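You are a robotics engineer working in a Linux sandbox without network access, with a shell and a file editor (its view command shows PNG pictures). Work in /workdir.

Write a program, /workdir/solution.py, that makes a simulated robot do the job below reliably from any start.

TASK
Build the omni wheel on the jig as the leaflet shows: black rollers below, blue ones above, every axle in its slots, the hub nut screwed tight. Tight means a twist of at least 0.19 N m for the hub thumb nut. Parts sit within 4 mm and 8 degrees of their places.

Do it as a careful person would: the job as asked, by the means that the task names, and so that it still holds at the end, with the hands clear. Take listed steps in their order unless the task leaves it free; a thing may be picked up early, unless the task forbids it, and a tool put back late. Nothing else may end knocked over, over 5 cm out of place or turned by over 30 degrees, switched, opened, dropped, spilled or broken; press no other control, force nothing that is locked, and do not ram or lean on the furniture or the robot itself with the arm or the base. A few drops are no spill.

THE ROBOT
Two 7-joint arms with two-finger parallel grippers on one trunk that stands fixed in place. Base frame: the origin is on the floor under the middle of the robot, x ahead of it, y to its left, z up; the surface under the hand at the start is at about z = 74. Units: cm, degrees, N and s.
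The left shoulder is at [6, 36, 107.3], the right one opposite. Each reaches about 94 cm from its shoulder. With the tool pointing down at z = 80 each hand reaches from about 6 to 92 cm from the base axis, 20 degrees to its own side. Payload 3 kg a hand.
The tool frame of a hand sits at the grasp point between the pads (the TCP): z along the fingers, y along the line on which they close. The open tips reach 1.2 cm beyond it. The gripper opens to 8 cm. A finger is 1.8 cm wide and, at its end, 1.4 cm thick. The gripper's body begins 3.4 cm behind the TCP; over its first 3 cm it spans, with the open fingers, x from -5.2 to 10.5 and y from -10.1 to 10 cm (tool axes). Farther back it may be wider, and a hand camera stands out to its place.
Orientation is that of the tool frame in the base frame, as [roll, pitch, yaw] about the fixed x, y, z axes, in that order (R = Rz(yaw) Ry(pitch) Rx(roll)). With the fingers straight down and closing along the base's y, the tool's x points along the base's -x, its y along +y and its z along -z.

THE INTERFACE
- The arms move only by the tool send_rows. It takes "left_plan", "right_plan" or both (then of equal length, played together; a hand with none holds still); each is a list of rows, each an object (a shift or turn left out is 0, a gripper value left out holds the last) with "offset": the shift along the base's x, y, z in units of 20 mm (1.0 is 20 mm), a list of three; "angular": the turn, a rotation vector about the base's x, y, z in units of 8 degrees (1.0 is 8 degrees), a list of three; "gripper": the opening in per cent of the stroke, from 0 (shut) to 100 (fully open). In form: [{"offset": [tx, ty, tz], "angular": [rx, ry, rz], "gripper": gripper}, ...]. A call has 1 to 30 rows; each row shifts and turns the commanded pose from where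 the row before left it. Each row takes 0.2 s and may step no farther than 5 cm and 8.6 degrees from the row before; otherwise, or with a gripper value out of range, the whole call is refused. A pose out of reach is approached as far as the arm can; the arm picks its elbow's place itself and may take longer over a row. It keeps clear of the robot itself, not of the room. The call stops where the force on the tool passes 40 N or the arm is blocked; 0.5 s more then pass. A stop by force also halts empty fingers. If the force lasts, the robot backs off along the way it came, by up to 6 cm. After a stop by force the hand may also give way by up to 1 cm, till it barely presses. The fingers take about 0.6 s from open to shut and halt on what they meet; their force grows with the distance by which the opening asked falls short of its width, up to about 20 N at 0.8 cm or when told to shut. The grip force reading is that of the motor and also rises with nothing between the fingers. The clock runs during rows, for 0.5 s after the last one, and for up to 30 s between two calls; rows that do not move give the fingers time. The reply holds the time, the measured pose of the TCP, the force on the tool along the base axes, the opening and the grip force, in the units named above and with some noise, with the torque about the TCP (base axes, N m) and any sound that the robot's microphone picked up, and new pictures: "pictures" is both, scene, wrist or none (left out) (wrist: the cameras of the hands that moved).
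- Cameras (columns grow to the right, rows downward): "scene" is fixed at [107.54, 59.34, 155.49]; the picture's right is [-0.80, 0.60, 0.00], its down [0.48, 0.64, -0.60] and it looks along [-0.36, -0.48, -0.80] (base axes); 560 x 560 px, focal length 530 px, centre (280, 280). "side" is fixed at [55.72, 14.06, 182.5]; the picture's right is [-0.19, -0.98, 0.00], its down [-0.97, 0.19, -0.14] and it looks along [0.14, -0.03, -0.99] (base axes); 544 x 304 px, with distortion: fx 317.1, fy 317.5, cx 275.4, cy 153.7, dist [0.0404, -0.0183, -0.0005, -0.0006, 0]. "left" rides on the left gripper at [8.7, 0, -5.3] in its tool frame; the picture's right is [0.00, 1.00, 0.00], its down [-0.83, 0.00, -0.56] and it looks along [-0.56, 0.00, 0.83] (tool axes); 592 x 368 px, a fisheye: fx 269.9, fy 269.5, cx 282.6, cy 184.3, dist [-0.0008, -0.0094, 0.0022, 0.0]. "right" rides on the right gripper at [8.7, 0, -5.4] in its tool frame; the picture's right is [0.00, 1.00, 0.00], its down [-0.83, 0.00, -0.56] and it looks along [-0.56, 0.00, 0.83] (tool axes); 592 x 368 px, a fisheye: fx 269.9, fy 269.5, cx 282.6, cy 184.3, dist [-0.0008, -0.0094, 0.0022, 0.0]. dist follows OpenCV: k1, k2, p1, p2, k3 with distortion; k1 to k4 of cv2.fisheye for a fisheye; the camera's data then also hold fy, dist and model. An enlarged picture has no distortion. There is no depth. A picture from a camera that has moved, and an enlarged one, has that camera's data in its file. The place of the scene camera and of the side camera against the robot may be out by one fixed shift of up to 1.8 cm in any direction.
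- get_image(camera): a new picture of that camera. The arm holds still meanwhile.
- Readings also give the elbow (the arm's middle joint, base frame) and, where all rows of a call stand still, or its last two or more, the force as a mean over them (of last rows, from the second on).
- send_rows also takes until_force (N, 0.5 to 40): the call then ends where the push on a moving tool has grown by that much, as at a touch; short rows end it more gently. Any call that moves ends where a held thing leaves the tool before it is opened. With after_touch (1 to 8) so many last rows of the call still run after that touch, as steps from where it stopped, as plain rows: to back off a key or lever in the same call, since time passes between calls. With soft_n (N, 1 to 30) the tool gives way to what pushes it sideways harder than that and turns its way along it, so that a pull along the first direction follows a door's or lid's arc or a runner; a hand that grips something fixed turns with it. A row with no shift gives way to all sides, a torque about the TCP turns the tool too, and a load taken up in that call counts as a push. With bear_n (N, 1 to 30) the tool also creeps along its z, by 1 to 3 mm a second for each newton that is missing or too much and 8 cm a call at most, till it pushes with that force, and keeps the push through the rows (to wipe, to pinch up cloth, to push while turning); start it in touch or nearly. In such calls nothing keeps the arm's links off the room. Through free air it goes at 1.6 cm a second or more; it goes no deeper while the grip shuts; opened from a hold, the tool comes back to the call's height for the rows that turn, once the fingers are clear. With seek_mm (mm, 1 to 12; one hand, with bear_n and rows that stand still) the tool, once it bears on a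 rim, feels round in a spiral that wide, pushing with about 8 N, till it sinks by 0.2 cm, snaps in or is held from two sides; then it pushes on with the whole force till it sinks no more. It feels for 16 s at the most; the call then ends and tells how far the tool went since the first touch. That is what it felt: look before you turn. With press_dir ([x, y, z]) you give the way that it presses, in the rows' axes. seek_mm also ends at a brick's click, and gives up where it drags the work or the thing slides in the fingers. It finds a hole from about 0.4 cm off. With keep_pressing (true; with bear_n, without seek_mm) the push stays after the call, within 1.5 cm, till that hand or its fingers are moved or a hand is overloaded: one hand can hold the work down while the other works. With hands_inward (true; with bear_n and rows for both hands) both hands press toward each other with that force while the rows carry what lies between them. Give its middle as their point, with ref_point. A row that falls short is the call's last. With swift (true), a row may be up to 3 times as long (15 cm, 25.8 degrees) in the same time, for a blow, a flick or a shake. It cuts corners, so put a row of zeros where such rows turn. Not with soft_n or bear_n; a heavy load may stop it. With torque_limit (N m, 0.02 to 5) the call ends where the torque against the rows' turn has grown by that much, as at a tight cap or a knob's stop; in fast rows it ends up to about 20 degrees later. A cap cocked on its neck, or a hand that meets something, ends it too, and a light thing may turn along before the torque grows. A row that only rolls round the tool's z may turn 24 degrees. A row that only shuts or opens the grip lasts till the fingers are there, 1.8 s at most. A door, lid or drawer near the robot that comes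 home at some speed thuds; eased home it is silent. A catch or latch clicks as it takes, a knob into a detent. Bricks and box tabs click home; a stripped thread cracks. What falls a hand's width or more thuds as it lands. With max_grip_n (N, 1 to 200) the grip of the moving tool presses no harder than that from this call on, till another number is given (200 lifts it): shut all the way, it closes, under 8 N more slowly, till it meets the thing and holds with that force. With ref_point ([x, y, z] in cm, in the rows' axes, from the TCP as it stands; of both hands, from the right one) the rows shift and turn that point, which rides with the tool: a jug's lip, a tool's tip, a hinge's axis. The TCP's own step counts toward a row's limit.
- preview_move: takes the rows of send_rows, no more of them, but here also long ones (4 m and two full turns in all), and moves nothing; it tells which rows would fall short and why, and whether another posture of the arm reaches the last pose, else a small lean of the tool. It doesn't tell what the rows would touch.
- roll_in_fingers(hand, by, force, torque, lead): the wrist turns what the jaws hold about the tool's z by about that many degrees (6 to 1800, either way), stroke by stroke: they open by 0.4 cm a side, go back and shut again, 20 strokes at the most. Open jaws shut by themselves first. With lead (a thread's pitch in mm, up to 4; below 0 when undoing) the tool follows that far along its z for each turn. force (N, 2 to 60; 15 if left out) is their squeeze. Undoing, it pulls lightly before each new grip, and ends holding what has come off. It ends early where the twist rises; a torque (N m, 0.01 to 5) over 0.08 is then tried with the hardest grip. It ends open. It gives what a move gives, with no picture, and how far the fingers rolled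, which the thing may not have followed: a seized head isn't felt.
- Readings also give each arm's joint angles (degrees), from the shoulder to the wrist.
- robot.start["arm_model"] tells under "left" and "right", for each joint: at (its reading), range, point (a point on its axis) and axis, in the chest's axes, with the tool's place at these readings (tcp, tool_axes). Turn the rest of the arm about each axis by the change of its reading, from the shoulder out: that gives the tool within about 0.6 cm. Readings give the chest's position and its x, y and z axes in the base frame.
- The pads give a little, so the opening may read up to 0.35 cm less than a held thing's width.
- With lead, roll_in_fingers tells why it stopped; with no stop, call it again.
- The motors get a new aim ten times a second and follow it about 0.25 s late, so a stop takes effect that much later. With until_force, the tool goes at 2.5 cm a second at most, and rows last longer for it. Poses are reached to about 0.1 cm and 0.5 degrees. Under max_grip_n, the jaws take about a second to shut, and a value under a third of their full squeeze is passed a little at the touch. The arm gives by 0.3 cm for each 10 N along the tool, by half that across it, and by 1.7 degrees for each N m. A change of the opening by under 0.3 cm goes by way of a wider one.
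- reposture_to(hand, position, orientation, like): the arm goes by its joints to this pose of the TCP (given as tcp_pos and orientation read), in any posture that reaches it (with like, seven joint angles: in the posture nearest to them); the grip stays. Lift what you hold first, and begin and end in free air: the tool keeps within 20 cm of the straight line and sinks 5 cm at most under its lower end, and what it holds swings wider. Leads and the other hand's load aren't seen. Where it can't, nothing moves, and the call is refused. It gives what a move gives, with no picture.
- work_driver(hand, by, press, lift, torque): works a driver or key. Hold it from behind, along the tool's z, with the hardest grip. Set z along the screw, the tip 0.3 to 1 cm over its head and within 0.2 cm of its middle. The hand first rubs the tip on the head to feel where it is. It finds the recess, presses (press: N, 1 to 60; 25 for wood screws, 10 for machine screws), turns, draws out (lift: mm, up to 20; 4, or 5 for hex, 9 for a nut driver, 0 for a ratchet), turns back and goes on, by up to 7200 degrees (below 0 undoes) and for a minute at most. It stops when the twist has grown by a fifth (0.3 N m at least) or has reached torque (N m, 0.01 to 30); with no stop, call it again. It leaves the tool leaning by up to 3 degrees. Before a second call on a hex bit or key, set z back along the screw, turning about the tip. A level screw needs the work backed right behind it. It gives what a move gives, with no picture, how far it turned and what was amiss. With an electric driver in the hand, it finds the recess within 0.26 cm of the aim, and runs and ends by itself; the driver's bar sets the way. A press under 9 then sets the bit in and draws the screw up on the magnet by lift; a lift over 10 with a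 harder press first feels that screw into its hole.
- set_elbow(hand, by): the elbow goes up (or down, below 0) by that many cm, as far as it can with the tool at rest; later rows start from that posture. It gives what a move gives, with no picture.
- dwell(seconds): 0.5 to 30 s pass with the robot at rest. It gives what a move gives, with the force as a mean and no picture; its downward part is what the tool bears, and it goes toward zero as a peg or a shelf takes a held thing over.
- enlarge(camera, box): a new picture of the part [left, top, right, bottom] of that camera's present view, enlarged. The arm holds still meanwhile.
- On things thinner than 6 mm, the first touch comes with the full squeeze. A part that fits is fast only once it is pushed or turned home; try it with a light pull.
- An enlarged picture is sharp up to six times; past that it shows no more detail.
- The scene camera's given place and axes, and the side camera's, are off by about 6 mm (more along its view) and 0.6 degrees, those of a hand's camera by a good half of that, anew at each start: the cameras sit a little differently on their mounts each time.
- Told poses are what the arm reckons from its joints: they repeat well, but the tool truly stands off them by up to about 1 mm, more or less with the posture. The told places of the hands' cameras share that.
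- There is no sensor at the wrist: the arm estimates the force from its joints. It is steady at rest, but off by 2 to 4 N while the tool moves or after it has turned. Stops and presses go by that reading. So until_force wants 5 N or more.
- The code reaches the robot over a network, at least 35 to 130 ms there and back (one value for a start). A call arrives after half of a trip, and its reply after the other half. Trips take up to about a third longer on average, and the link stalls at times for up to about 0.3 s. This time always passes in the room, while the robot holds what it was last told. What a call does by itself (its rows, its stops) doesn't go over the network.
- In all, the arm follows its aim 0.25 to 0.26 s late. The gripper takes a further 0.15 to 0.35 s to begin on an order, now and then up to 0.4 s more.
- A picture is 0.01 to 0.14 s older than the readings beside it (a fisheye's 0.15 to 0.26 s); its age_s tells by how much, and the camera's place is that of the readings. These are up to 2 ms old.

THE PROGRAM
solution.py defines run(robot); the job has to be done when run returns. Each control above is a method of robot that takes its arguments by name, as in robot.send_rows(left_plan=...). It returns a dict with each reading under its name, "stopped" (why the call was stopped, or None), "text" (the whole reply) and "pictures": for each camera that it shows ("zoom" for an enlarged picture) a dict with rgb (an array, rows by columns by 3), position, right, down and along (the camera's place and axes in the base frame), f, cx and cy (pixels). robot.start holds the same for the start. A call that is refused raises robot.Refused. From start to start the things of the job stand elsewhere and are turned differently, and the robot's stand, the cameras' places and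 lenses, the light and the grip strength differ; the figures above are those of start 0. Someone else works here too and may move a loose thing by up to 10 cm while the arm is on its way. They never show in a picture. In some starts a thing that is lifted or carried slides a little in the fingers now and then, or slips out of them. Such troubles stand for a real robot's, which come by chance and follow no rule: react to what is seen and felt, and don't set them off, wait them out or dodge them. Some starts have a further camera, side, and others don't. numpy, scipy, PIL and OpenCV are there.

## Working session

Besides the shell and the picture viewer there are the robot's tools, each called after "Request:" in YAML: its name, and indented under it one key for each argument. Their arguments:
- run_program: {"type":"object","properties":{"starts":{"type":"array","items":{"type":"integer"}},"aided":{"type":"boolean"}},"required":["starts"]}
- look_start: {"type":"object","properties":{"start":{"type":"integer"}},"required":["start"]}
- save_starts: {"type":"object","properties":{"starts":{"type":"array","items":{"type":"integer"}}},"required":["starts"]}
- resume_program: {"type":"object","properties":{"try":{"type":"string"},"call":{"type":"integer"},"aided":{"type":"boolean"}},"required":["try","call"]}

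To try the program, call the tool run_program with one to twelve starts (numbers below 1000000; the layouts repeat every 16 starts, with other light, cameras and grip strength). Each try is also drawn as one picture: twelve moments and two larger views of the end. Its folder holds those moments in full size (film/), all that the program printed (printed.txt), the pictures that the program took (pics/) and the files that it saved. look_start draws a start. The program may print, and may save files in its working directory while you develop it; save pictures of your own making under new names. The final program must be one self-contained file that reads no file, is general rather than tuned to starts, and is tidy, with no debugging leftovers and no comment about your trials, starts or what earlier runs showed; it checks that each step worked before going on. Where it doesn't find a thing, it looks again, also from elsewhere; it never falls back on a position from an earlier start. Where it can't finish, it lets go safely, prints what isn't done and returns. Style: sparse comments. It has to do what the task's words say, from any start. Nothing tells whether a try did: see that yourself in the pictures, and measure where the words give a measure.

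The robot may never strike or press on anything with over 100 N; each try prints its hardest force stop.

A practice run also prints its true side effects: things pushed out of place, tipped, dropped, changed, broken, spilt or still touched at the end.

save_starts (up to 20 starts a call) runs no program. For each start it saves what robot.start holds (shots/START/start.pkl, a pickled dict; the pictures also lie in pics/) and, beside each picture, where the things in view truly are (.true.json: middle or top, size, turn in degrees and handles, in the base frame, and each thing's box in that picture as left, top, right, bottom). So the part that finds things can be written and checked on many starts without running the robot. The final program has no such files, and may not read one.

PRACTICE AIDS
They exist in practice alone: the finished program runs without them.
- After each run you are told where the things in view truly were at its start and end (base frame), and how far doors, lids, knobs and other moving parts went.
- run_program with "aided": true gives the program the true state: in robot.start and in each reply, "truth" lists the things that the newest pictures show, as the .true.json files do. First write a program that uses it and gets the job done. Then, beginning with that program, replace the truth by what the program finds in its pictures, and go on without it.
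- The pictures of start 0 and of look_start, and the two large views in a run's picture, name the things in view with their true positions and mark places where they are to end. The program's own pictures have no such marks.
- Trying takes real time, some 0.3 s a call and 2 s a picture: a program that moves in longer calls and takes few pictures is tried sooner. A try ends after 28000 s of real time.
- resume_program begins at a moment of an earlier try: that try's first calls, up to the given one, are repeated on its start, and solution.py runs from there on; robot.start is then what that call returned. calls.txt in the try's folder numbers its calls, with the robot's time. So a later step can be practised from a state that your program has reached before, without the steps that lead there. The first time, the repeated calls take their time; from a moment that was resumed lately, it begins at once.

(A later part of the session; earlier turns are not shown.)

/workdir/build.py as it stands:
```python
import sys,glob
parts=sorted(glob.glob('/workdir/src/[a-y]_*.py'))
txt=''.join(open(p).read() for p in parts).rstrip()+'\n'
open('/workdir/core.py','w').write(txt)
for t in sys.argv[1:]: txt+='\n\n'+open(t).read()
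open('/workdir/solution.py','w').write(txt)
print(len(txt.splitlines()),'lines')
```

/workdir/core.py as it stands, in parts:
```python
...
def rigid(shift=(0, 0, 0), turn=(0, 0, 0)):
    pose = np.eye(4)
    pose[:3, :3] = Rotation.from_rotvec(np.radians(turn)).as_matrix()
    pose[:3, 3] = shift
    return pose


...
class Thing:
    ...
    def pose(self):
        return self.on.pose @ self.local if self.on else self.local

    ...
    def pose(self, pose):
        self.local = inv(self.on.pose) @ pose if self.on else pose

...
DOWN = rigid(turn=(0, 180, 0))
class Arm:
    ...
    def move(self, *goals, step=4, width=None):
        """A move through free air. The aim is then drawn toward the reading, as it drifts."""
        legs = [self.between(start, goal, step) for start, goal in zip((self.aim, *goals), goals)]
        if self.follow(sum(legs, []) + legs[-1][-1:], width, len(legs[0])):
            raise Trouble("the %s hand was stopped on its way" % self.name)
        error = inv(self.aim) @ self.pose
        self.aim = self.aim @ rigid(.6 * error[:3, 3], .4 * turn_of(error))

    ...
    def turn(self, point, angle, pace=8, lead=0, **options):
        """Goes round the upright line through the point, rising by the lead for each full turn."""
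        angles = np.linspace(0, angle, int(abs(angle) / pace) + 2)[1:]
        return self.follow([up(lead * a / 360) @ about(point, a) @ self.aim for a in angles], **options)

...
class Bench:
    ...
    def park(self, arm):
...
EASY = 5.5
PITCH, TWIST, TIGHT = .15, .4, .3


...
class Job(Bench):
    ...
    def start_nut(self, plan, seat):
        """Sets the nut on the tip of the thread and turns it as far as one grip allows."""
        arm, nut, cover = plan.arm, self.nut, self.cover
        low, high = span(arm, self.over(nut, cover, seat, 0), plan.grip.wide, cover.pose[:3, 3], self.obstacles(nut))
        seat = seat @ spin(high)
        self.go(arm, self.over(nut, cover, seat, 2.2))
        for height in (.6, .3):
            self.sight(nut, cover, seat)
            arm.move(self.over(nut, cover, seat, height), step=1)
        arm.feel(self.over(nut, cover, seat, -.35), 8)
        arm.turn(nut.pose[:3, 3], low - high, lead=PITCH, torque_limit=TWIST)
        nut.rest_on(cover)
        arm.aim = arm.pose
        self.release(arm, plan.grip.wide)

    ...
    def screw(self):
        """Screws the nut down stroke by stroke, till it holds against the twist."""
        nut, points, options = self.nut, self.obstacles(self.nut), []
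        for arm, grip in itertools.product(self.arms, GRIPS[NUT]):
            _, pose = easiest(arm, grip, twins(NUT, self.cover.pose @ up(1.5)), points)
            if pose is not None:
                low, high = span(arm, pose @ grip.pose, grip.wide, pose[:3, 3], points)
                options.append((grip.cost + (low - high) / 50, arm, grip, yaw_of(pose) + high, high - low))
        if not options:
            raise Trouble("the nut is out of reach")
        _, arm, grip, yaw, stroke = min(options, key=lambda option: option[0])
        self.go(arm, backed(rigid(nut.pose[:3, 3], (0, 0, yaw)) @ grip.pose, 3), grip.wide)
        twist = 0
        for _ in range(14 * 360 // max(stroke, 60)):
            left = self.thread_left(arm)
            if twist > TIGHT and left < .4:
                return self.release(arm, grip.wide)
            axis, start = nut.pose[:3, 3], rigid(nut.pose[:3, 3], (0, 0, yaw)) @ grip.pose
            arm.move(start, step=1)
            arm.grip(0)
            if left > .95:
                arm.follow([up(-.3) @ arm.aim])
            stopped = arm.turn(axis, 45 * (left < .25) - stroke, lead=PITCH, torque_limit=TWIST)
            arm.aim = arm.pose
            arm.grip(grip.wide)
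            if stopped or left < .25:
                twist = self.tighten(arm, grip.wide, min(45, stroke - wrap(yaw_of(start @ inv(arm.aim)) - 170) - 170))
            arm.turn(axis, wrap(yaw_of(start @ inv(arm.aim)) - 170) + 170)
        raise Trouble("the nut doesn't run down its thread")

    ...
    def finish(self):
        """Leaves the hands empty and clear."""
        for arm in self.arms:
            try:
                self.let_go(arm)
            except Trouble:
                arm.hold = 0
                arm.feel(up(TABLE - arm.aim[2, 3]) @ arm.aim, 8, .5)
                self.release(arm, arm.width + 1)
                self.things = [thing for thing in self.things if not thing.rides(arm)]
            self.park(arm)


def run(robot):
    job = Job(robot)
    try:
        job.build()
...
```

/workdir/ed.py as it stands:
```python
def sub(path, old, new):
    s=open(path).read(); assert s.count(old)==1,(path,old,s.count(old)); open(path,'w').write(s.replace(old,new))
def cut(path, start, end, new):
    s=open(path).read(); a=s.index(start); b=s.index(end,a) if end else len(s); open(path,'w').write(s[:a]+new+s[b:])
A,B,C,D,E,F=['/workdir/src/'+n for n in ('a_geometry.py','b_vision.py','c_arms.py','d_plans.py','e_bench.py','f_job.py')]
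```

```bash
cd /workdir; cat > t.py <<'E'
from ed import *
sub(F,"PITCH, TWIST, TIGHT = .15, .4, .3\n","PITCH, TWIST, TIGHT = .15, .5, .35\nDRAG = .3  # what the joints' friction adds to the torque reading in a turn\n")
sub(F,"arm.turn(nut.pose[:3, 3], low - high, lead=PITCH, torque_limit=TWIST)","arm.turn(nut.pose[:3, 3], low - high, lead=PITCH, torque_limit=TWIST + DRAG)")
sub(F,"""            if twist > TIGHT and left < .4:
""","""            near = left < .22
            if near and twist > TIGHT:
""")
sub(F,"stopped = arm.turn(axis, 45 * (left < .25) - stroke, lead=PITCH, torque_limit=TWIST)","stopped = arm.turn(axis, 45 * near - stroke, lead=PITCH, torque_limit=TWIST + DRAG * (not near))")
sub(F,"if stopped or left < .25:","if stopped or near:")
sub(F,"""            self.park(arm)


def run""","""            self.park(arm)
        for arm in self.arms:
            arm.move(rigid((48, 36 * arm.side, 104)) @ DOWN)


def run""")
E
python3 t.py; python3 build.py dev/log.py
```

```text
1633 lines
```

Request:
run_program:
  starts: [48,49,51,52,53,55,57,58,59,60,62,63]

```text
start 48: the program ran to its end; ended at 1472 s after 535 calls; force stops 0; side effects: none; picture: runs/021_start48/film.png
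truly, at the start (base frame, cm): wheel hub middle [77.6, 1.6, 78.3], turned 95.0 degrees; red spoke plate middle [85.3, 21.8, 74.7], turned 163.0 degrees; white spoke plate middle [85.6, -11.8, 75.2], turned -94.0 degrees; yellow cover plate middle [79.0, 40.6, 74.7], turned -91.0 degrees; black roller middle [62.0, 36.6, 75.6], turned -90.0 degrees; black roller middle [62.0, 32.0, 75.6], turned -90.0 degrees; black roller middle [62.0, 27.4, 75.6], turned -90.0 degrees; black roller middle [62.0, 22.8, 75.6], turned -90.0 degrees; black roller middle [62.0, 18.2, 75.6], turned -90.0 degrees; black roller middle [62.0, 13.6, 75.6], turned -90.0 degrees; blue roller middle [62.0, 4.6, 75.6], turned -90.0 degrees; blue roller middle [62.0, 0.0, 75.6], turned -90.0 degrees; blue roller middle [62.0, -4.6, 75.6], turned -90.0 degrees; blue roller middle [62.0, -9.2, 75.6], turned -90.0 degrees; blue roller middle [62.0, -13.8, 75.6], turned -90.0 degrees; blue roller middle [62.0, -18.4, 75.6], turned -90.0 degrees
truly, at the end (base frame, cm): wheel hub middle [78.0, 9.0, 79.7], turned -153.0 degrees; red spoke plate middle [78.0, 9.0, 78.3], turned -33.0 degrees; white spoke plate middle [78.0, 9.0, 80.2], turned 147.0 degrees; yellow cover plate middle [78.0, 9.0, 82.2], turned -153.0 degrees; black roller middle [83.3, 5.6, 78.5], turned -33.0 degrees; black roller middle [77.6, 2.6, 78.5], turned -93.0 degrees; black roller middle [72.3, 6.1, 78.5], turned 27.0 degrees; black roller middle [78.3, 15.4, 78.5], turned 87.0 degrees; black roller middle [72.6, 12.5, 78.5], turned 147.0 degrees; black roller middle [83.7, 12.0, 78.5], turned 27.0 degrees; blue roller middle [81.4, 14.4, 81.0], turned 57.0 degrees; blue roller middle [80.8, 3.3, 81.0], turned 117.0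 degrees; blue roller middle [75.1, 14.7, 81.0], turned 117.0 degrees; blue roller middle [84.3, 8.7, 81.0], turned -3.0 degrees; blue roller middle [71.6, 9.2, 81.0], turned 177.0 degrees; blue roller middle [74.5, 3.7, 81.0], turned -123.0 degrees
Setback: the cover doesn't go into its seat
The wheel is built and its nut is tight.

start 49: the program ran to its end; ended at 921 s after 459 calls; force stops 0; side effects: none; picture: runs/021_start49/film.png
truly, at the start (base frame, cm): wheel hub middle [83.5, -23.2, 78.3], turned 8.0 degrees; red spoke plate middle [77.4, 23.0, 74.7], turned 53.0 degrees; white spoke plate middle [80.8, -6.5, 75.2], turned -122.0 degrees; yellow cover plate middle [74.0, 42.5, 74.7], turned -90.0 degrees; black roller middle [62.0, 36.5, 75.6], turned -90.0 degrees; black roller middle [62.0, 31.9, 75.6], turned -90.0 degrees; black roller middle [62.0, 27.3, 75.6], turned -90.0 degrees; black roller middle [62.0, 22.7, 75.6], turned -90.0 degrees; black roller middle [62.0, 18.1, 75.6], turned -90.0 degrees; black roller middle [62.0, 13.5, 75.6], turned -90.0 degrees; blue roller middle [62.0, 4.5, 75.6], turned -90.0 degrees; blue roller middle [62.0, -0.1, 75.6], turned -90.0 degrees; blue roller middle [62.0, -4.7, 75.6], turned -90.0 degrees; blue roller middle [62.0, -9.3, 75.6], turned -90.0 degrees; blue roller middle [62.0, -13.9, 75.6], turned -90.0 degrees; blue roller middle [62.0, -18.5, 75.6], turned -90.0 degrees
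truly, at the end (base frame, cm): wheel hub middle [78.0, 9.0, 79.7], turned 146.0 degrees; red spoke plate middle [78.0, 9.0, 78.3], turned 148.0 degrees; white spoke plate middle [78.0, 9.0, 80.2], turned 88.0 degrees; yellow cover plate middle [78.0, 9.0, 82.2], turned -152.0 degrees; black roller middle [83.4, 5.6, 78.5], turned -32.0 degrees; black roller middle [77.7, 2.6, 78.5], turned -92.0 degrees; black roller middle [72.3, 6.0, 78.5], turned 28.0 degrees; black roller middle [78.2, 15.4, 78.5], turned 88.0 degrees; black roller middle [72.5, 12.4, 78.5], turned 148.0 degrees; black roller middle [83.6, 12.1, 78.5], turned 27.0 degrees; blue roller middle [81.3, 14.4, 81.0], turned 58.0 degrees; blue roller middle [80.9, 3.3, 81.0], turned 118.0 degrees; blue roller middle [75.0, 14.5, 81.0], turned 118.0 degrees; blue roller middle [84.3, 8.8, 81.0], turned -2.0 degrees; blue roller middle [71.7, 9.1, 81.0], turned 178.0 degrees; blue roller middle [74.7, 3.5, 81.0], turned -122.0 degrees
The wheel is built and its nut is tight.

start 51: the program ran to its end; ended at 906 s after 445 calls; force stops 0; side effects: none; picture: runs/021_start51/film.png
truly, at the start (base frame, cm): wheel hub middle [94.0, -42.3, 78.3], turned 25.0 degrees; red spoke plate middle [78.8, 8.1, 74.7], turned -34.0 degrees; white spoke plate middle [80.1, -23.5, 75.2], turned 54.0 degrees; yellow cover plate middle [75.6, 27.4, 74.7], turned -90.0 degrees; black roller middle [62.0, 21.5, 75.6], turned -90.0 degrees; black roller middle [62.0, 16.9, 75.6], turned -90.0 degrees; black roller middle [62.0, 12.3, 75.6], turned -90.0 degrees; black roller middle [62.0, 7.7, 75.6], turned -90.0 degrees; black roller middle [62.0, 3.1, 75.6], turned -90.0 degrees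; black roller middle [62.0, -1.5, 75.6], turned -90.0 degrees; blue roller middle [62.0, -10.5, 75.6], turned -90.0 degrees; blue roller middle [62.0, -15.1, 75.6], turned -90.0 degrees; blue roller middle [62.0, -19.7, 75.6], turned -90.0 degrees; blue roller middle [62.0, -24.3, 75.6], turned -90.0 degrees; blue roller middle [62.0, -28.9, 75.6], turned -90.0 degrees; blue roller middle [62.0, -33.5, 75.6], turned -90.0 degrees
truly, at the end (base frame, cm): wheel hub middle [78.0, -6.0, 79.7], turned 26.0 degrees; red spoke plate middle [78.0, -6.0, 78.3], turned 28.0 degrees; white spoke plate middle [78.0, -6.0, 80.2], turned -32.0 degrees; yellow cover plate middle [78.0, -6.0, 82.2], turned -92.0 degrees; black roller middle [83.5, -9.4, 78.5], turned -33.0 degrees; black roller middle [72.3, -9.0, 78.5], turned 28.0 degrees; black roller middle [78.2, 0.3, 78.5], turned 88.0 degrees; black roller middle [72.6, -2.7, 78.5], turned 148.0 degrees; black roller middle [83.6, -3.1, 78.5], turned 28.0 degrees; black roller middle [77.7, -12.4, 78.5], turned 88.0 degrees; blue roller middle [81.0, -11.6, 81.0], turned -62.0 degrees; blue roller middle [74.6, -11.4, 81.0], turned 58.0 degrees; blue roller middle [71.6, -5.9, 81.0], turned 178.0 degrees; blue roller middle [75.1, -0.4, 81.0], turned -62.0 degrees; blue roller middle [84.3, -6.3, 81.0], turned 178.0 degrees; blue roller middle [81.5, -0.7, 81.0], turned -122.0 degrees
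The wheel is built and its nut is tight.

start 52: the program ran to its end; ended at 950 s after 457 calls; force stops 0; side effects: none; picture: runs/021_start52/film.png
truly, at the start (base frame, cm): wheel hub middle [83.7, -26.5, 78.3], turned 151.0 degrees; red spoke plate middle [83.4, 19.0, 74.7], turned 158.0 degrees; white spoke plate middle [82.3, -9.7, 75.2], turned 38.0 degrees; yellow cover plate middle [79.6, 38.9, 74.7], turned 168.0 degrees; black roller middle [62.0, 31.5, 75.6], turned -90.0 degrees; black roller middle [62.0, 26.9, 75.6], turned -90.0 degrees; black roller middle [62.0, 22.3, 75.6], turned -90.0 degrees; black roller middle [62.0, 17.7, 75.6], turned -90.0 degrees; black roller middle [62.0, 13.1, 75.6], turned -90.0 degrees; black roller middle [62.0, 8.5, 75.6], turned -90.0 degrees; blue roller middle [62.0, -0.5, 75.6], turned -90.0 degrees; blue roller middle [62.0, -5.1, 75.6], turned -90.0 degrees; blue roller middle [62.0, -9.7, 75.6], turned -90.0 degrees; blue roller middle [62.0, -14.3, 75.6], turned -90.0 degrees; blue roller middle [62.0, -18.9, 75.6], turned -90.0 degrees; blue roller middle [62.0, -23.5, 75.6], turned -90.0 degrees
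truly, at the end (base frame, cm): wheel hub middle [78.0, 4.0, 79.7], turned -94.0 degrees; red spoke plate middle [78.0, 4.0, 78.3], turned -32.0 degrees; white spoke plate middle [78.0, 4.0, 80.2], turned -92.0 degrees; yellow cover plate middle [78.0, 4.0, 82.2], turned 148.0 degrees; black roller middle [83.4, 0.6, 78.5], turned -32.0 degrees; black roller middle [72.3, 1.0, 78.5], turned 28.0 degrees; black roller middle [78.1, 10.3, 78.5], turned 88.0 degrees; black roller middle [72.6, 7.3, 78.5], turned 148.0 degrees; black roller middle [83.6, 7.0, 78.5], turned 28.0 degrees; black roller middle [77.8, -2.4, 78.5], turned 88.0 degrees; blue roller middle [75.0, 9.6, 81.0], turned 118.0 degrees; blue roller middle [84.3, 3.8, 81.0], turned -2.0 degrees; blue roller middle [80.9, -1.7, 81.0], turned 118.0 degrees; blue roller middle [74.6, -1.4, 81.0], turned 58.0 degrees; blue roller middle [71.7, 4.2, 81.0], turned -2.0 degrees; blue roller middle [81.5, 9.3, 81.0], turned -122.0 degrees
The wheel is built and its nut is tight.

start 53: the program ran to its end; ended at 1021 s after 469 calls; force stops 0; side effects: none; picture: runs/021_start53/film.png
truly, at the start (base frame, cm): wheel hub middle [71.9, -28.1, 78.3], turned -47.0 degrees; red spoke plate middle [74.6, 18.1, 74.7], turned 174.0 degrees; white spoke plate middle [75.6, -11.3, 75.2], turned 11.0 degrees; yellow cover plate middle [78.2, 36.6, 74.7], turned 100.0 degrees; black roller middle [62.0, 31.5, 75.6], turned -90.0 degrees; black roller middle [62.0, 26.9, 75.6], turned -90.0 degrees; black roller middle [62.0, 22.3, 75.6], turned -90.0 degrees; black roller middle [62.0, 17.7, 75.6], turned -90.0 degrees; black roller middle [62.0, 13.1, 75.6], turned -90.0 degrees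; black roller middle [62.0, 8.5, 75.6], turned -90.0 degrees; blue roller middle [62.0, -0.5, 75.6], turned -90.0 degrees; blue roller middle [62.0, -5.1, 75.6], turned -90.0 degrees; blue roller middle [62.0, -9.7, 75.6], turned -90.0 degrees; blue roller middle [62.0, -14.3, 75.6], turned -90.0 degrees; blue roller middle [62.0, -18.9, 75.6], turned -90.0 degrees; blue roller middle [62.0, -23.5, 75.6], turned -90.0 degrees
truly, at the end (base frame, cm): wheel hub middle [78.0, 4.0, 79.7], turned 86.0 degrees; red spoke plate middle [78.0, 4.0, 78.3], turned -152.0 degrees; white spoke plate middle [78.0, 4.0, 80.2], turned -152.0 degrees; yellow cover plate middle [78.0, 4.0, 82.2], turned 28.0 degrees; black roller middle [83.4, 0.7, 78.5], turned -32.0 degrees; black roller middle [72.3, 0.9, 78.5], turned 28.0 degrees; black roller middle [78.2, 10.4, 78.5], turned 88.0 degrees; black roller middle [72.5, 7.3, 78.5], turned 148.0 degrees; black roller middle [83.7, 7.0, 78.5], turned 28.0 degrees; black roller middle [77.7, -2.5, 78.5], turned 88.0 degrees; blue roller middle [84.4, 3.8, 81.0], turned -2.0 degrees; blue roller middle [80.9, -1.7, 81.0], turned 118.0 degrees; blue roller middle [74.7, -1.5, 81.0], turned -122.0 degrees; blue roller middle [71.6, 4.3, 81.0], turned -2.0 degrees; blue roller middle [75.1, 9.6, 81.0], turned -62.0 degrees; blue roller middle [81.5, 9.4, 81.0], turned -122.0 degrees
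Setback: the cover isn't where it was
The wheel is built and its nut is tight.

start 55: the program ran to its end; ended at 900 s after 455 calls; force stops 0; side effects: none; picture: runs/021_start55/film.png
truly, at the start (base frame, cm): wheel hub middle [66.4, -25.9, 78.3], turned -10.0 degrees; red spoke plate middle [78.2, 31.5, 74.7], turned 37.0 degrees; white spoke plate middle [81.0, -2.3, 75.2], turned 58.0 degrees; yellow cover plate middle [74.4, 53.1, 74.7], turned -178.0 degrees; black roller middle [62.0, 41.5, 75.6], turned -90.0 degrees; black roller middle [62.0, 36.9, 75.6], turned -90.0 degrees; black roller middle [62.0, 32.3, 75.6], turned -90.0 degrees; black roller middle [62.0, 27.7, 75.6], turned -90.0 degrees; black roller middle [62.0, 23.1, 75.6], turned -90.0 degrees; black roller middle [62.0, 18.5, 75.6], turned -90.0 degrees; blue roller middle [62.0, 9.5, 75.6], turned -90.0 degrees; blue roller middle [62.0, 4.9, 75.6], turned -90.0 degrees; blue roller middle [62.0, 0.3, 75.6], turned -90.0 degrees; blue roller middle [62.0, -4.3, 75.6], turned -90.0 degrees; blue roller middle [62.0, -8.9, 75.6], turned -90.0 degrees; blue roller middle [62.0, -13.5, 75.6], turned -90.0 degrees
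truly, at the end (base frame, cm): wheel hub middle [78.0, 14.0, 79.7], turned 86.0 degrees; red spoke plate middle [78.0, 13.9, 78.3], turned 25.0 degrees; white spoke plate middle [78.0, 14.0, 80.2], turned -95.0 degrees; yellow cover plate middle [78.0, 14.0, 82.2], turned 145.0 degrees; black roller middle [77.6, 7.5, 78.5], turned -95.0 degrees; black roller middle [72.8, 17.6, 78.5], turned -35.0 degrees; black roller middle [72.3, 11.2, 78.5], turned -155.0 degrees; black roller middle [78.5, 20.4, 78.5], turned 85.0 degrees; black roller middle [83.3, 10.3, 78.5], turned 146.0 degrees; black roller middle [83.8, 16.7, 78.5], turned 25.0 degrees; blue roller middle [80.7, 8.1, 81.0], turned 115.0 degrees; blue roller middle [81.6, 19.3, 81.0], turned 55.0 degrees; blue roller middle [75.3, 19.7, 81.0], turned 115.0 degrees; blue roller middle [84.4, 13.4, 81.0], turned 175.0 degrees; blue roller middle [71.7, 14.4, 81.0], turned 175.0 degrees; blue roller middle [74.5, 8.7, 81.0], turned -125.0 degrees
The wheel is built and its nut is tight.

start 57: the program ran to its end; ended at 1090 s after 583 calls; force stops 0; side effects: none; picture: runs/021_start57/film.png
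truly, at the start (base frame, cm): wheel hub middle [69.4, -18.0, 78.3], turned -3.0 degrees; red spoke plate middle [77.8, 18.4, 74.7], turned 32.0 degrees; white spoke plate middle [83.3, -18.2, 75.2], turned -164.0 degrees; yellow cover plate middle [74.8, 38.0, 74.7], turned -90.0 degrees; black roller middle [62.0, 31.6, 75.6], turned -90.0 degrees; black roller middle [62.0, 27.0, 75.6], turned -90.0 degrees; black roller middle [62.0, 22.4, 75.6], turned -90.0 degrees; black roller middle [62.0, 17.8, 75.6], turned -90.0 degrees; black roller middle [62.0, 13.2, 75.6], turned -90.0 degrees; black roller middle [62.0, 8.6, 75.6], turned -90.0 degrees; blue roller middle [62.0, -0.4, 75.6], turned -90.0 degrees; blue roller middle [62.0, -5.0, 75.6], turned -90.0 degrees; blue roller middle [62.0, -9.6, 75.6], turned -90.0 degrees; blue roller middle [62.0, -14.2, 75.6], turned -90.0 degrees; blue roller middle [62.0, -18.8, 75.6], turned -90.0 degrees; blue roller middle [62.0, -23.4, 75.6], turned -90.0 degrees
truly, at the end (base frame, cm): wheel hub middle [78.0, 4.0, 79.7], turned 87.0 degrees; red spoke plate middle [78.0, 4.0, 78.3], turned 88.0 degrees; white spoke plate middle [78.0, 4.0, 80.2], turned 28.0 degrees; yellow cover plate middle [78.0, 4.0, 82.2], turned -152.0 degrees; black roller middle [83.4, 0.7, 78.5], turned -32.0 degrees; black roller middle [72.3, 1.0, 78.5], turned 28.0 degrees; black roller middle [78.2, 10.4, 78.5], turned 88.0 degrees; black roller middle [72.6, 7.3, 78.5], turned 148.0 degrees; black roller middle [83.6, 7.0, 78.5], turned 28.0 degrees; black roller middle [77.7, -2.4, 78.5], turned 88.0 degrees; blue roller middle [84.3, 3.8, 81.0], turned -3.0 degrees; blue roller middle [80.9, -1.7, 81.0], turned 118.0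 degrees; blue roller middle [74.5, -1.4, 81.0], turned 58.0 degrees; blue roller middle [71.7, 4.3, 81.0], turned -2.0 degrees; blue roller middle [75.1, 9.6, 81.0], turned -62.0 degrees; blue roller middle [81.4, 9.4, 81.0], turned -122.0 degrees
The wheel is built and its nut is tight.

start 58: the program ran to its end; ended at 975 s after 469 calls; force stops 0; side effects: none; picture: runs/021_start58/film.png
truly, at the start (base frame, cm): wheel hub middle [76.3, -28.5, 78.3], turned -102.0 degrees; red spoke plate middle [75.6, 18.9, 74.7], turned -88.0 degrees; white spoke plate middle [82.3, -13.3, 75.2], turned 73.0 degrees; yellow cover plate middle [83.3, 38.2, 74.7], turned 89.0 degrees; black roller middle [62.0, 31.5, 75.6], turned -90.0 degrees; black roller middle [62.0, 26.9, 75.6], turned -90.0 degrees; black roller middle [62.0, 22.3, 75.6], turned -90.0 degrees; black roller middle [62.0, 17.7, 75.6], turned -90.0 degrees; black roller middle [62.0, 13.1, 75.6], turned -90.0 degrees; black roller middle [62.0, 8.5, 75.6], turned -90.0 degrees; blue roller middle [62.0, -0.5, 75.6], turned -90.0 degrees; blue roller middle [62.0, -5.1, 75.6], turned -90.0 degrees; blue roller middle [62.0, -9.7, 75.6], turned -90.0 degrees; blue roller middle [62.0, -14.3, 75.6], turned -90.0 degrees; blue roller middle [62.0, -18.9, 75.6], turned -90.0 degrees; blue roller middle [62.0, -23.5, 75.6], turned -90.0 degrees
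truly, at the end (base frame, cm): wheel hub middle [78.0, 4.0, 79.7], turned 26.0 degrees; red spoke plate middle [78.0, 4.0, 78.3], turned -32.0 degrees; white spoke plate middle [78.0, 4.0, 80.2], turned -93.0 degrees; yellow cover plate middle [78.0, 4.0, 82.2], turned 27.0 degrees; black roller middle [83.5, 0.6, 78.5], turned -32.0 degrees; black roller middle [72.4, 0.9, 78.5], turned 28.0 degrees; black roller middle [78.2, 10.3, 78.5], turned 87.0 degrees; black roller middle [72.6, 7.3, 78.5], turned 148.0 degrees; black roller middle [83.7, 6.9, 78.5], turned 28.0 degrees; black roller middle [77.7, -2.5, 78.5], turned 88.0 degrees; blue roller middle [84.3, 3.8, 81.0], turned -3.0 degrees; blue roller middle [80.8, -1.7, 81.0], turned 117.0 degrees; blue roller middle [74.5, -1.4, 81.0], turned 57.0 degrees; blue roller middle [71.7, 4.3, 81.0], turned -3.0 degrees; blue roller middle [75.2, 9.7, 81.0], turned -63.0 degrees; blue roller middle [81.5, 9.3, 81.0], turned -123.0 degrees
The wheel is built and its nut is tight.

start 59: the program ran to its end; ended at 980 s after 477 calls; force stops 0; side effects: none; picture: runs/021_start59/film.png
truly, at the start (base frame, cm): wheel hub middle [90.7, -21.0, 78.3], turned -35.0 degrees; red spoke plate middle [76.3, 30.7, 74.7], turned -74.0 degrees; white spoke plate middle [77.2, -6.0, 75.2], turned -79.0 degrees; yellow cover plate middle [76.8, 50.0, 74.7], turned 96.0 degrees; black roller middle [62.0, 41.5, 75.6], turned -90.0 degrees; black roller middle [62.0, 36.9, 75.6], turned -90.0 degrees; black roller middle [62.0, 32.3, 75.6], turned -90.0 degrees; black roller middle [62.0, 27.7, 75.6], turned -90.0 degrees; black roller middle [62.0, 23.1, 75.6], turned -90.0 degrees;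 black roller middle [62.0, 18.5, 75.6], turned -90.0 degrees; blue roller middle [62.0, 9.5, 75.6], turned -90.0 degrees; blue roller middle [62.0, 4.9, 75.6], turned -90.0 degrees; blue roller middle [62.0, 0.3, 75.6], turned -90.0 degrees; blue roller middle [62.0, -4.3, 75.6], turned -90.0 degrees; blue roller middle [62.0, -8.9, 75.6], turned -90.0 degrees; blue roller middle [62.0, -13.5, 75.6], turned -90.0 degrees
truly, at the end (base frame, cm): wheel hub middle [78.0, 14.0, 79.7], turned 86.0 degrees; red spoke plate middle [78.0, 14.0, 78.3], turned -35.0 degrees; white spoke plate middle [78.0, 13.9, 80.2], turned -154.0 degrees; yellow cover plate middle [78.0, 13.9, 82.2], turned 26.0 degrees; black roller middle [83.3, 10.4, 78.5], turned -35.0 degrees; black roller middle [72.2, 11.3, 78.5], turned 26.0 degrees; black roller middle [77.5, 7.5, 78.5], turned -95.0 degrees; black roller middle [72.7, 17.6, 78.5], turned 146.0 degrees; black roller middle [83.8, 16.7, 78.5], turned -154.0 degrees; black roller middle [78.6, 20.3, 78.5], turned 86.0 degrees; blue roller middle [84.3, 13.5, 81.0], turned 176.0 degrees; blue roller middle [75.3, 19.7, 81.0], turned 115.0 degrees; blue roller middle [71.7, 14.3, 81.0], turned 176.0 degrees; blue roller middle [81.6, 19.2, 81.0], turned -124.0 degrees; blue roller middle [74.4, 8.7, 81.0], turned 56.0 degrees; blue roller middle [80.7, 8.1, 81.0], turned 116.0 degrees
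Setback: a part slipped from the left hand
The wheel is built and its nut is tight.

start 60: the program ran to its end; ended at 897 s after 437 calls; force stops 0; side effects: none; picture: runs/021_start60/film.png
truly, at the start (base frame, cm): wheel hub middle [86.8, -40.0, 78.3], turned -58.0 degrees; red spoke plate middle [80.2, 15.4, 74.7], turned -176.0 degrees; white spoke plate middle [80.5, -21.4, 75.2], turned -48.0 degrees; yellow cover plate middle [68.6, 33.1, 74.7], turned -94.0 degrees; black roller middle [62.0, 21.5, 75.6], turned -90.0 degrees; black roller middle [62.0, 16.9, 75.6], turned -90.0 degrees; black roller middle [62.0, 12.3, 75.6], turned -90.0 degrees; black roller middle [62.0, 7.7, 75.6], turned -90.0 degrees; black roller middle [62.0, 3.1, 75.6], turned -90.0 degrees; black roller middle [62.0, -1.5, 75.6], turned -90.0 degrees; blue roller middle [62.0, -10.5, 75.6], turned -90.0 degrees; blue roller middle [62.0, -15.1, 75.6], turned -90.0 degrees; blue roller middle [62.0, -19.7, 75.6], turned -90.0 degrees; blue roller middle [62.0, -24.3, 75.6], turned -90.0 degrees; blue roller middle [62.0, -28.9, 75.6], turned -90.0 degrees; blue roller middle [62.0, -33.5, 75.6], turned -90.0 degrees
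truly, at the end (base frame, cm): wheel hub middle [78.0, -6.0, 79.7], turned 86.0 degrees; red spoke plate middle [78.0, -6.0, 78.3], turned -92.0 degrees; white spoke plate middle [78.0, -6.0, 80.2], turned -152.0 degrees; yellow cover plate middle [78.0, -6.0, 82.2], turned -92.0 degrees; black roller middle [83.4, -9.3, 78.5], turned -32.0 degrees; black roller middle [72.3, -9.0, 78.5], turned 28.0 degrees; black roller middle [78.2, 0.4, 78.5], turned 88.0 degrees; black roller middle [72.6, -2.7, 78.5], turned 148.0 degrees; black roller middle [83.6, -2.9, 78.5], turned 28.0 degrees; black roller middle [77.7, -12.4, 78.5], turned 88.0 degrees; blue roller middle [81.1, -11.6, 81.0], turned -62.0 degrees; blue roller middle [74.6, -11.4, 81.0], turned 58.0 degrees; blue roller middle [71.6, -5.9, 81.0], turned 178.0 degrees; blue roller middle [75.0, -0.4, 81.0], turned -62.0 degrees; blue roller middle [84.3, -6.1, 81.0], turned 178.0 degrees; blue roller middle [81.4, -0.7, 81.0], turned -122.0 degrees
The wheel is built and its nut is tight.

start 62: the program ran to its end; ended at 980 s after 468 calls; force stops 0; side effects: none; picture: runs/021_start62/film.png
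truly, at the start (base frame, cm): wheel hub middle [87.2, -28.5, 78.3], turned 34.0 degrees; red spoke plate middle [82.4, 21.0, 74.7], turned -81.0 degrees; white spoke plate middle [84.1, -12.8, 75.2], turned -126.0 degrees; yellow cover plate middle [78.8, 40.4, 74.7], turned -98.0 degrees; black roller middle [62.0, 31.5, 75.6], turned -90.0 degrees; black roller middle [62.0, 26.9, 75.6], turned -90.0 degrees; black roller middle [62.0, 22.3, 75.6], turned -90.0 degrees; black roller middle [62.0, 17.7, 75.6], turned -90.0 degrees; black roller middle [62.0, 13.1, 75.6], turned -90.0 degrees; black roller middle [62.0, 8.5, 75.6], turned -90.0 degrees; blue roller middle [62.0, -0.5, 75.6], turned -90.0 degrees; blue roller middle [62.0, -5.1, 75.6], turned -90.0 degrees; blue roller middle [62.0, -9.7, 75.6], turned -90.0 degrees; blue roller middle [62.0, -14.3, 75.6], turned -90.0 degrees; blue roller middle [62.0, -18.9, 75.6], turned -90.0 degrees; blue roller middle [62.0, -23.5, 75.6], turned -90.0 degrees
truly, at the end (base frame, cm): wheel hub middle [78.0, 4.0, 79.7], turned -154.0 degrees; red spoke plate middle [78.0, 4.0, 78.3], turned 29.0 degrees; white spoke plate middle [78.0, 4.0, 80.2], turned 88.0 degrees; yellow cover plate middle [78.0, 4.0, 82.2], turned -152.0 degrees; black roller middle [83.4, 0.7, 78.5], turned -31.0 degrees; black roller middle [72.4, 1.0, 78.5], turned 28.0 degrees; black roller middle [78.1, 10.3, 78.5], turned 88.0 degrees; black roller middle [72.5, 7.2, 78.5], turned 148.0 degrees; black roller middle [83.7, 7.1, 78.5], turned 28.0 degrees; black roller middle [77.8, -2.4, 78.5], turned 88.0 degrees; blue roller middle [74.9, 9.5, 81.0], turned 119.0 degrees; blue roller middle [84.4, 3.9, 81.0], turned -1.0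 degrees; blue roller middle [81.0, -1.6, 81.0], turned 119.0 degrees; blue roller middle [74.6, -1.4, 81.0], turned 59.0 degrees; blue roller middle [71.6, 4.2, 81.0], turned -2.0 degrees; blue roller middle [81.4, 9.4, 81.0], turned -122.0 degrees
Setback: the cover isn't where it was
The wheel is built and its nut is tight.

start 63: the program ran to its end; ended at 1167 s after 571 calls; force stops 0; side effects: none; picture: runs/021_start63/film.png
truly, at the start (base frame, cm): wheel hub middle [85.7, -37.0, 78.3], turned -99.0 degrees; red spoke plate middle [76.1, 22.0, 74.7], turned -98.0 degrees; white spoke plate middle [79.5, -17.1, 75.2], turned -149.0 degrees; yellow cover plate middle [68.1, 39.9, 74.7], turned 90.0 degrees; black roller middle [62.0, 26.5, 75.6], turned -90.0 degrees; black roller middle [62.0, 21.9, 75.6], turned -90.0 degrees; black roller middle [62.0, 17.3, 75.6], turned -90.0 degrees; black roller middle [62.0, 12.7, 75.6], turned -90.0 degrees; black roller middle [62.0, 8.1, 75.6], turned -90.0 degrees; black roller middle [62.0, 3.5, 75.6], turned -90.0 degrees; blue roller middle [62.0, -5.5, 75.6], turned -90.0 degrees; blue roller middle [62.0, -10.1, 75.6], turned -90.0 degrees; blue roller middle [62.0, -14.7, 75.6], turned -90.0 degrees; blue roller middle [62.0, -19.3, 75.6], turned -90.0 degrees; blue roller middle [62.0, -23.9, 75.6], turned -90.0 degrees; blue roller middle [62.0, -28.5, 75.6], turned -90.0 degrees
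truly, at the end (base frame, cm): wheel hub middle [78.0, -1.0, 79.7], turned -34.0 degrees; red spoke plate middle [78.0, -1.0, 78.3], turned -153.0 degrees; white spoke plate middle [78.0, -1.0, 80.2], turned 87.0 degrees; yellow cover plate middle [78.0, -1.0, 82.2], turned 87.0 degrees; black roller middle [77.8, -7.4, 78.5], turned -93.0 degrees; black roller middle [72.7, 2.4, 78.5], turned -33.0 degrees; black roller middle [83.6, 1.9, 78.5], turned 27.0 degrees; black roller middle [78.4, 5.3, 78.5], turned 87.0 degrees; black roller middle [83.4, -4.5, 78.5], turned -33.0 degrees; black roller middle [72.4, -4.0, 78.5], turned 27.0 degrees; blue roller middle [81.0, -6.7, 81.0], turned -63.0 degrees; blue roller middle [74.6, -6.4, 81.0], turned 57.0 degrees; blue roller middle [71.7, -0.6, 81.0], turned -3.0 degrees; blue roller middle [75.2, 4.6, 81.0], turned -63.0 degrees; blue roller middle [81.5, 4.3, 81.0], turned -123.0 degrees; blue roller middle [84.3, -1.4, 81.0], turned 177.0 degrees
The wheel is built and its nut is tight.
```

```bash
cd /workdir; for s in 48 49 51 52 53 55 57 58 59 60 62 63; do echo "== $s: $(grep -E 'LEFT|TWIST |torque grew' runs/021_start$s/log.txt | awk '{ if ($3=="LEFT") printf "L%s ", $4; else if ($3=="TWIST") printf "T%s ", $4; else printf "! " }')"; grep -E "RESULT" runs/021_start$s/log.txt | sed 's/\[ */[/; s/  */ /g' | awk -F'[' '{split($2,a," "); if (a[2]>0.3) printf "%s[%s; ", $1, $2} END {print ""}' | sed 's/RESULT //g' | cut -c1-400; grep -c UNTWISTED runs/021_start$s/log.txt; done | grep -v '^$\|^0$'
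```

```text
== 48: L0.99 L0.88 L0.75 L0.61 L0.48 L0.34 L0.21 T0.07 L0.12 T0.34 L0.03 T0.4 L0.04 
 335 737.6 cover [0.02 1.58 0.54];  340 801.7 cover [0.01 1.01 0.35];  345 866.4 cover [0.06 0.99 1.98];  350 931.5 cover [0.01 0.97 0.71];  355 996.8 cover [0.04 0.47 0.12]; 
== 49: L1.05 L0.93 L0.77 L0.63 L0.5 L0.36 L0.22 T-0.04 L0.1 ! T0.59 L0.05 
== 51: L0.95 L0.8 L0.66 L0.53 L0.4 L0.25 L0.12 ! T0.59 L0.04 
 90 204.5 black roller [0.04 0.39 0.63];  177 368.3 black roller [0.09 1.27 2.56]; 
== 52: L1.02 L0.88 L0.75 L0.56 L0.46 L0.34 L0.2 T0.02 L0.07 ! T0.47 L0.05 
== 53: L1.01 L0.9 L0.75 L0.61 L0.47 L0.34 L0.2 T0.09 L0.07 ! T0.5 L0.04 
== 55: L0.94 L0.8 L0.66 L0.55 L0.39 L0.25 L0.12 ! T0.82 L0.03 
 305 556.5 blue roller [0.11 1.14 1.09]; 
== 57: L1.03 L0.9 ! T-0.07 L0.79 ! T0.12 L0.69 ! T0.14 L0.58 ! T0.03 L0.46 ! T0.03 L0.34 ! T0.0 L0.24 ! T0.04 L0.16 ! T0.02 L0.06 ! T0.76 L0.05 
 44 117.7 hub [0.04 1.21 0.04];  100 223.3 black roller [0.04 0.42 1.33]; 
== 58: L1.02 L0.9 L0.76 L0.63 L0.46 L0.32 L0.21 T0.0 L0.09 ! T0.6 L0.05 
 166 352.7 black roller [0.06 0.77 1.82];  211 450.8 white plate [0.02 0.35 0.9 ];  333 671.8 blue roller [0.05 1.29 0.22]; 
== 59: L1.0 L0.89 L0.72 L0.59 L0.45 L0.31 L0.18 T0.05 L0.05 ! T0.42 L0.05 
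== 60: L0.96 L0.81 L0.67 L0.54 L0.4 L0.25 L0.13 T0.5 L0.06 
== 62: L1.05 L0.9 L0.76 L0.63 L0.49 L0.35 L0.2 T0.01 L0.09 ! T0.47 L0.05 
== 63: L0.98 L0.91 L0.83 L0.75 L0.69 L0.6 L0.51 L0.45 L0.36 L0.28 L0.19 T0.09 L0.14 T0.05 L0.06 ! T0.27 L0.04 ! T0.24 L0.05 ! T0.14 L0.04 ! T0.57 L0.04 
```

View /workdir/runs/021_start55/film.png

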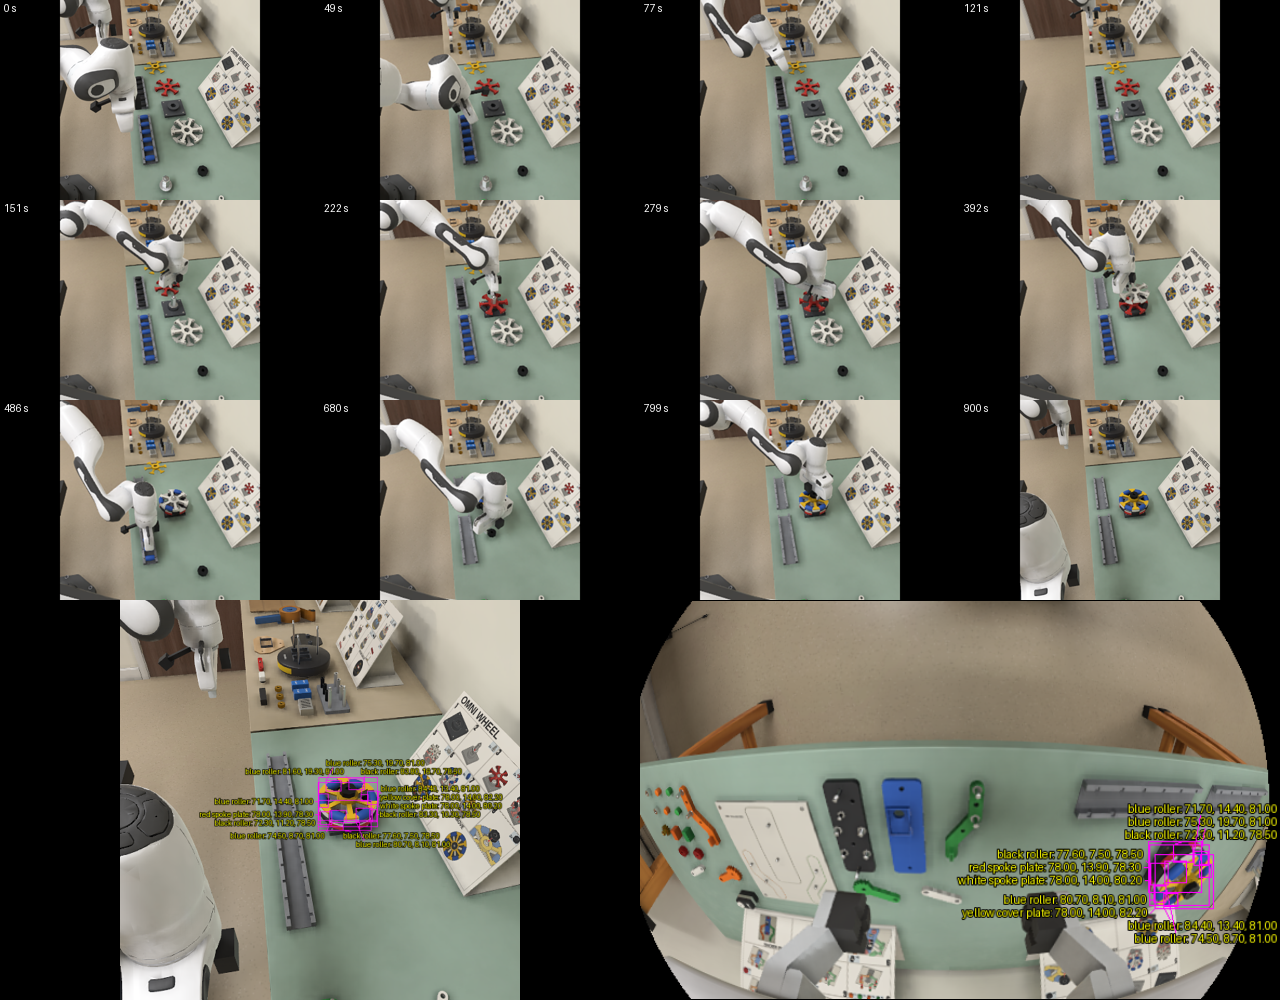

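```bash
cd /workdir; awk '$1>=322 && $1<=357' runs/021_start48/log.txt | grep -v "SNAP\|route\|STOP" | sed 's/  */ /g; s/\[ /[/g; s/ T \[.*//' | cut -c1-175 | head -48
```

```text
 322 655.5 SETTLE [101, 102] white plate 0.81 edge 0.81 col 0.91 [78.01 9.15 79. 0.24 0.18 -86.89] cpu 0.09
 322 655.5 SITS inspect hub [0.07 -0.03 0.2 ]
 322 655.5 SITS filled roller [0.09 -0.04 0.4 ]
 322 655.5 FILLED 0.68 0.78 0.88
 322 655.5 SITS filled roller [0.09 -0.04 0.16]
 322 655.5 FILLED 0.72 0.87 0.83
 322 655.5 SITS filled roller [0.07 -0.01 0.11]
 322 655.5 FILLED 0.77 0.88 0.87
 322 655.5 SITS filled roller [0.04 -0.01 0.69]
 322 655.5 FILLED 0.78 0.89 0.88
 322 655.5 SITS filled roller [0.08 -0.02 0.18]
 322 655.5 FILLED 0.75 0.86 0.87
 322 655.5 SITS filled roller [0.03 -0.02 0.15]
 322 655.5 FILLED 0.75 0.88 0.86
 322 655.5 plan cover ('left', np.float64(0.12), array([79. , 40.8, 75.6, -0. , -0. , 10.8]), array([78. , 9.1, 83.1, 0.3, -0. , -21.4])) cpu 0.02
 323 660.5 follow left 19 6.8 {} err [-0.03 -0.02 -0.05] [-0.09 0.05 0.07] w 6.8 F [0.1 -0.7 0.9]
 324 660.5 locate 103 cover match 0.92 moved [-0. -0.08 -0. ] [0.17 0.06 0.02] at [78.97 40.74 74. 0.18 0.01 29.56]
 325 662.4 follow left 5 None {} err [-0.01 0.06 -0.01] [0.12 0.24 0.04] w 6.8 F [-0.2 -0.5 1.1]
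 326 664.2 follow left 6 None {'until_force': 12} err [0.02 -0.01 -0.01] [0.12 0.24 0.04] w 6.8 F [-0.3 -0.6 -1.2]
 327 666.0 follow left 1 0 {} err [0.03 0.01 0.02] [0.33 0. 0.04] w 5.35 F [0.5 -0.4 -0.7]
 328 668.0 follow left 7 None {} err [0. 0.01 0.06] [0.28 -0.09 0.04] w 5.35 F [-0.3 -0.5 -2.7]
 329 673.2 follow left 22 None {} err [-0.07 0.02 -0.05] [-0.07 -0.02 -0.25] w 5.31 F [-0.4 2.1 1. ]
 330 673.2 locate 104 white plate match 0.58 moved [-0.03 -0.04 0. ] [0.22 -0.03 -0.09] at [77.98 9.11 79. 0.2 0.14 -86.98]
 330 673.2 held 104 cover match 0.0 moved [0. 0. 0.] [0. 0. 0.] at [77.95 9.17 85.05 -0.06 -0.03 -27.14]
 331 705.1 follow left 6 None {} err [0.04 0.02 -0.02] [-0.07 -0.02 -0.16] w 5.31 F [-0.9 0.7 0.3]
 332 705.1 locate 105 white plate match 0.53 moved [0.02 -0.01 -0.01] [0.3 0.11 -0.09] at [78. 9.1 78.99 0.16 0.31 -87.07]
 332 705.1 held 105 cover match 0.0 moved [0. 0. -0.] [0. 0. 0.] at [78.02 9.13 83.48 -0.06 -0.03 -27.14]
 333 736.2 follow left 2 None {} err [0.01 0.06 -0.02] [-0.07 -0.02 -0.07] w 5.31 F [-0.5 0.9 0. ]
 334 737.6 follow left 7 None {'until_force': 8} err [-0. 0.02 1.72] [-0.07 -0.02 -0.07] w 5.31 F [0. -1.7 -2.9]
 335 737.6 locate 106 white plate match 0.6 moved [0.01 0.01 -0.02] [0.46 0.07 0.11] at [78.01 9.12 78.98 0.31 0.41 -86.96]
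 335 737.6 held 106 cover match 0.0 moved [0. 0. 0.] [0. 0. 0.] at [78. 9.12 83.06 -0.06 -0.03 -27.14]
 335 737.6 RESULT cover [0.02 1.58 0.54]
 336 768.7 follow left 2 None {} err [0. 0. -0.01] [-0.07 -0.02 -0.19] w 5.31 F [1.2 -0.4 -0.5]
 337 768.7 locate 107 white plate match 0.57 moved [-0.03 -0.01 -0.03] [0.23 0.09 -0.03] at [77.98 9.11 78.97 0.12 0.25 -86.98]
 337 768.7 held 107 cover match 0.0 moved [0. 0. 0.] [0. 0. 0.] at [78.01 9.12 83.47 -0.06 -0.03 -27.14]
 338 799.8 follow left 2 None {} err [0.03 0.03 0.06] [-0.07 -0.02 0.34] w 5.31 F [0.3 0.8 -0.6]
 339 801.7 follow left 7 None {'until_force': 10} err [0.02 -0.03 1.2 ] [-0.06 -0.12 0.34] w 5.31 F [-0.8 -2.5 -0.2]
 340 801.7 locate 108 white plate match 0.46 moved [0.01 -0.01 0. ] [0.2 0.12 0.01] at [77.99 9.1 79. 0.07 0.25 -86.97]
 340 801.7 held 108 cover match 0.0 moved [-0. 0. 0.] [0. 0. -0.] at [78. 9.08 82.52 -0.03 -0.13 -26.64]
 340 801.7 RESULT cover [0.01 1.01 0.35]
 341 833.4 follow left 5 None {} err [-0.05 0.01 -0.06] [-0.07 -0.02 -0.17] w 5.31 F [-0.3 -1.9 -1.7]
 342 833.4 locate 109 white plate match 0.61 moved [0.01 -0.01 -0.01] [0.34 0.09 -0.24] at [78. 9.09 78.99 0.2 0.33 -87.21]
 342 833.4 held 109 cover match 0.0 moved [0. 0. -0.] [-0. -0. 0.] at [77.94 9.11 83.45 -0.06 -0.03 -27.14]
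 343 864.5 follow left 2 None {} err [0. 0.07 0.03] [-0.06 -0.12 0.07] w 5.31 F [0.6 -1.8 0.2]
 344 866.4 follow left 7 None {'until_force': 12} err [-0.01 -0.03 1.12] [0.22 0.2 0.07] w 5.31 F [-1.8 0.4 1.6]
 345 866.4 locate 110 white plate match 0.52 moved [0.11 0.04 -0.03] [2.12 0.74 0.87] at [78.11 9.12 78.97 1.13 2.2 -86.32]
 345 866.4 held 110 cover match 0.0 moved [0. 0. -0.] [-0. -0. 0.] at [78.09 9.01 82.46 0.17 0.25 -27.14]
 345 866.4 RESULT cover [0.06 0.99 1.98]
```

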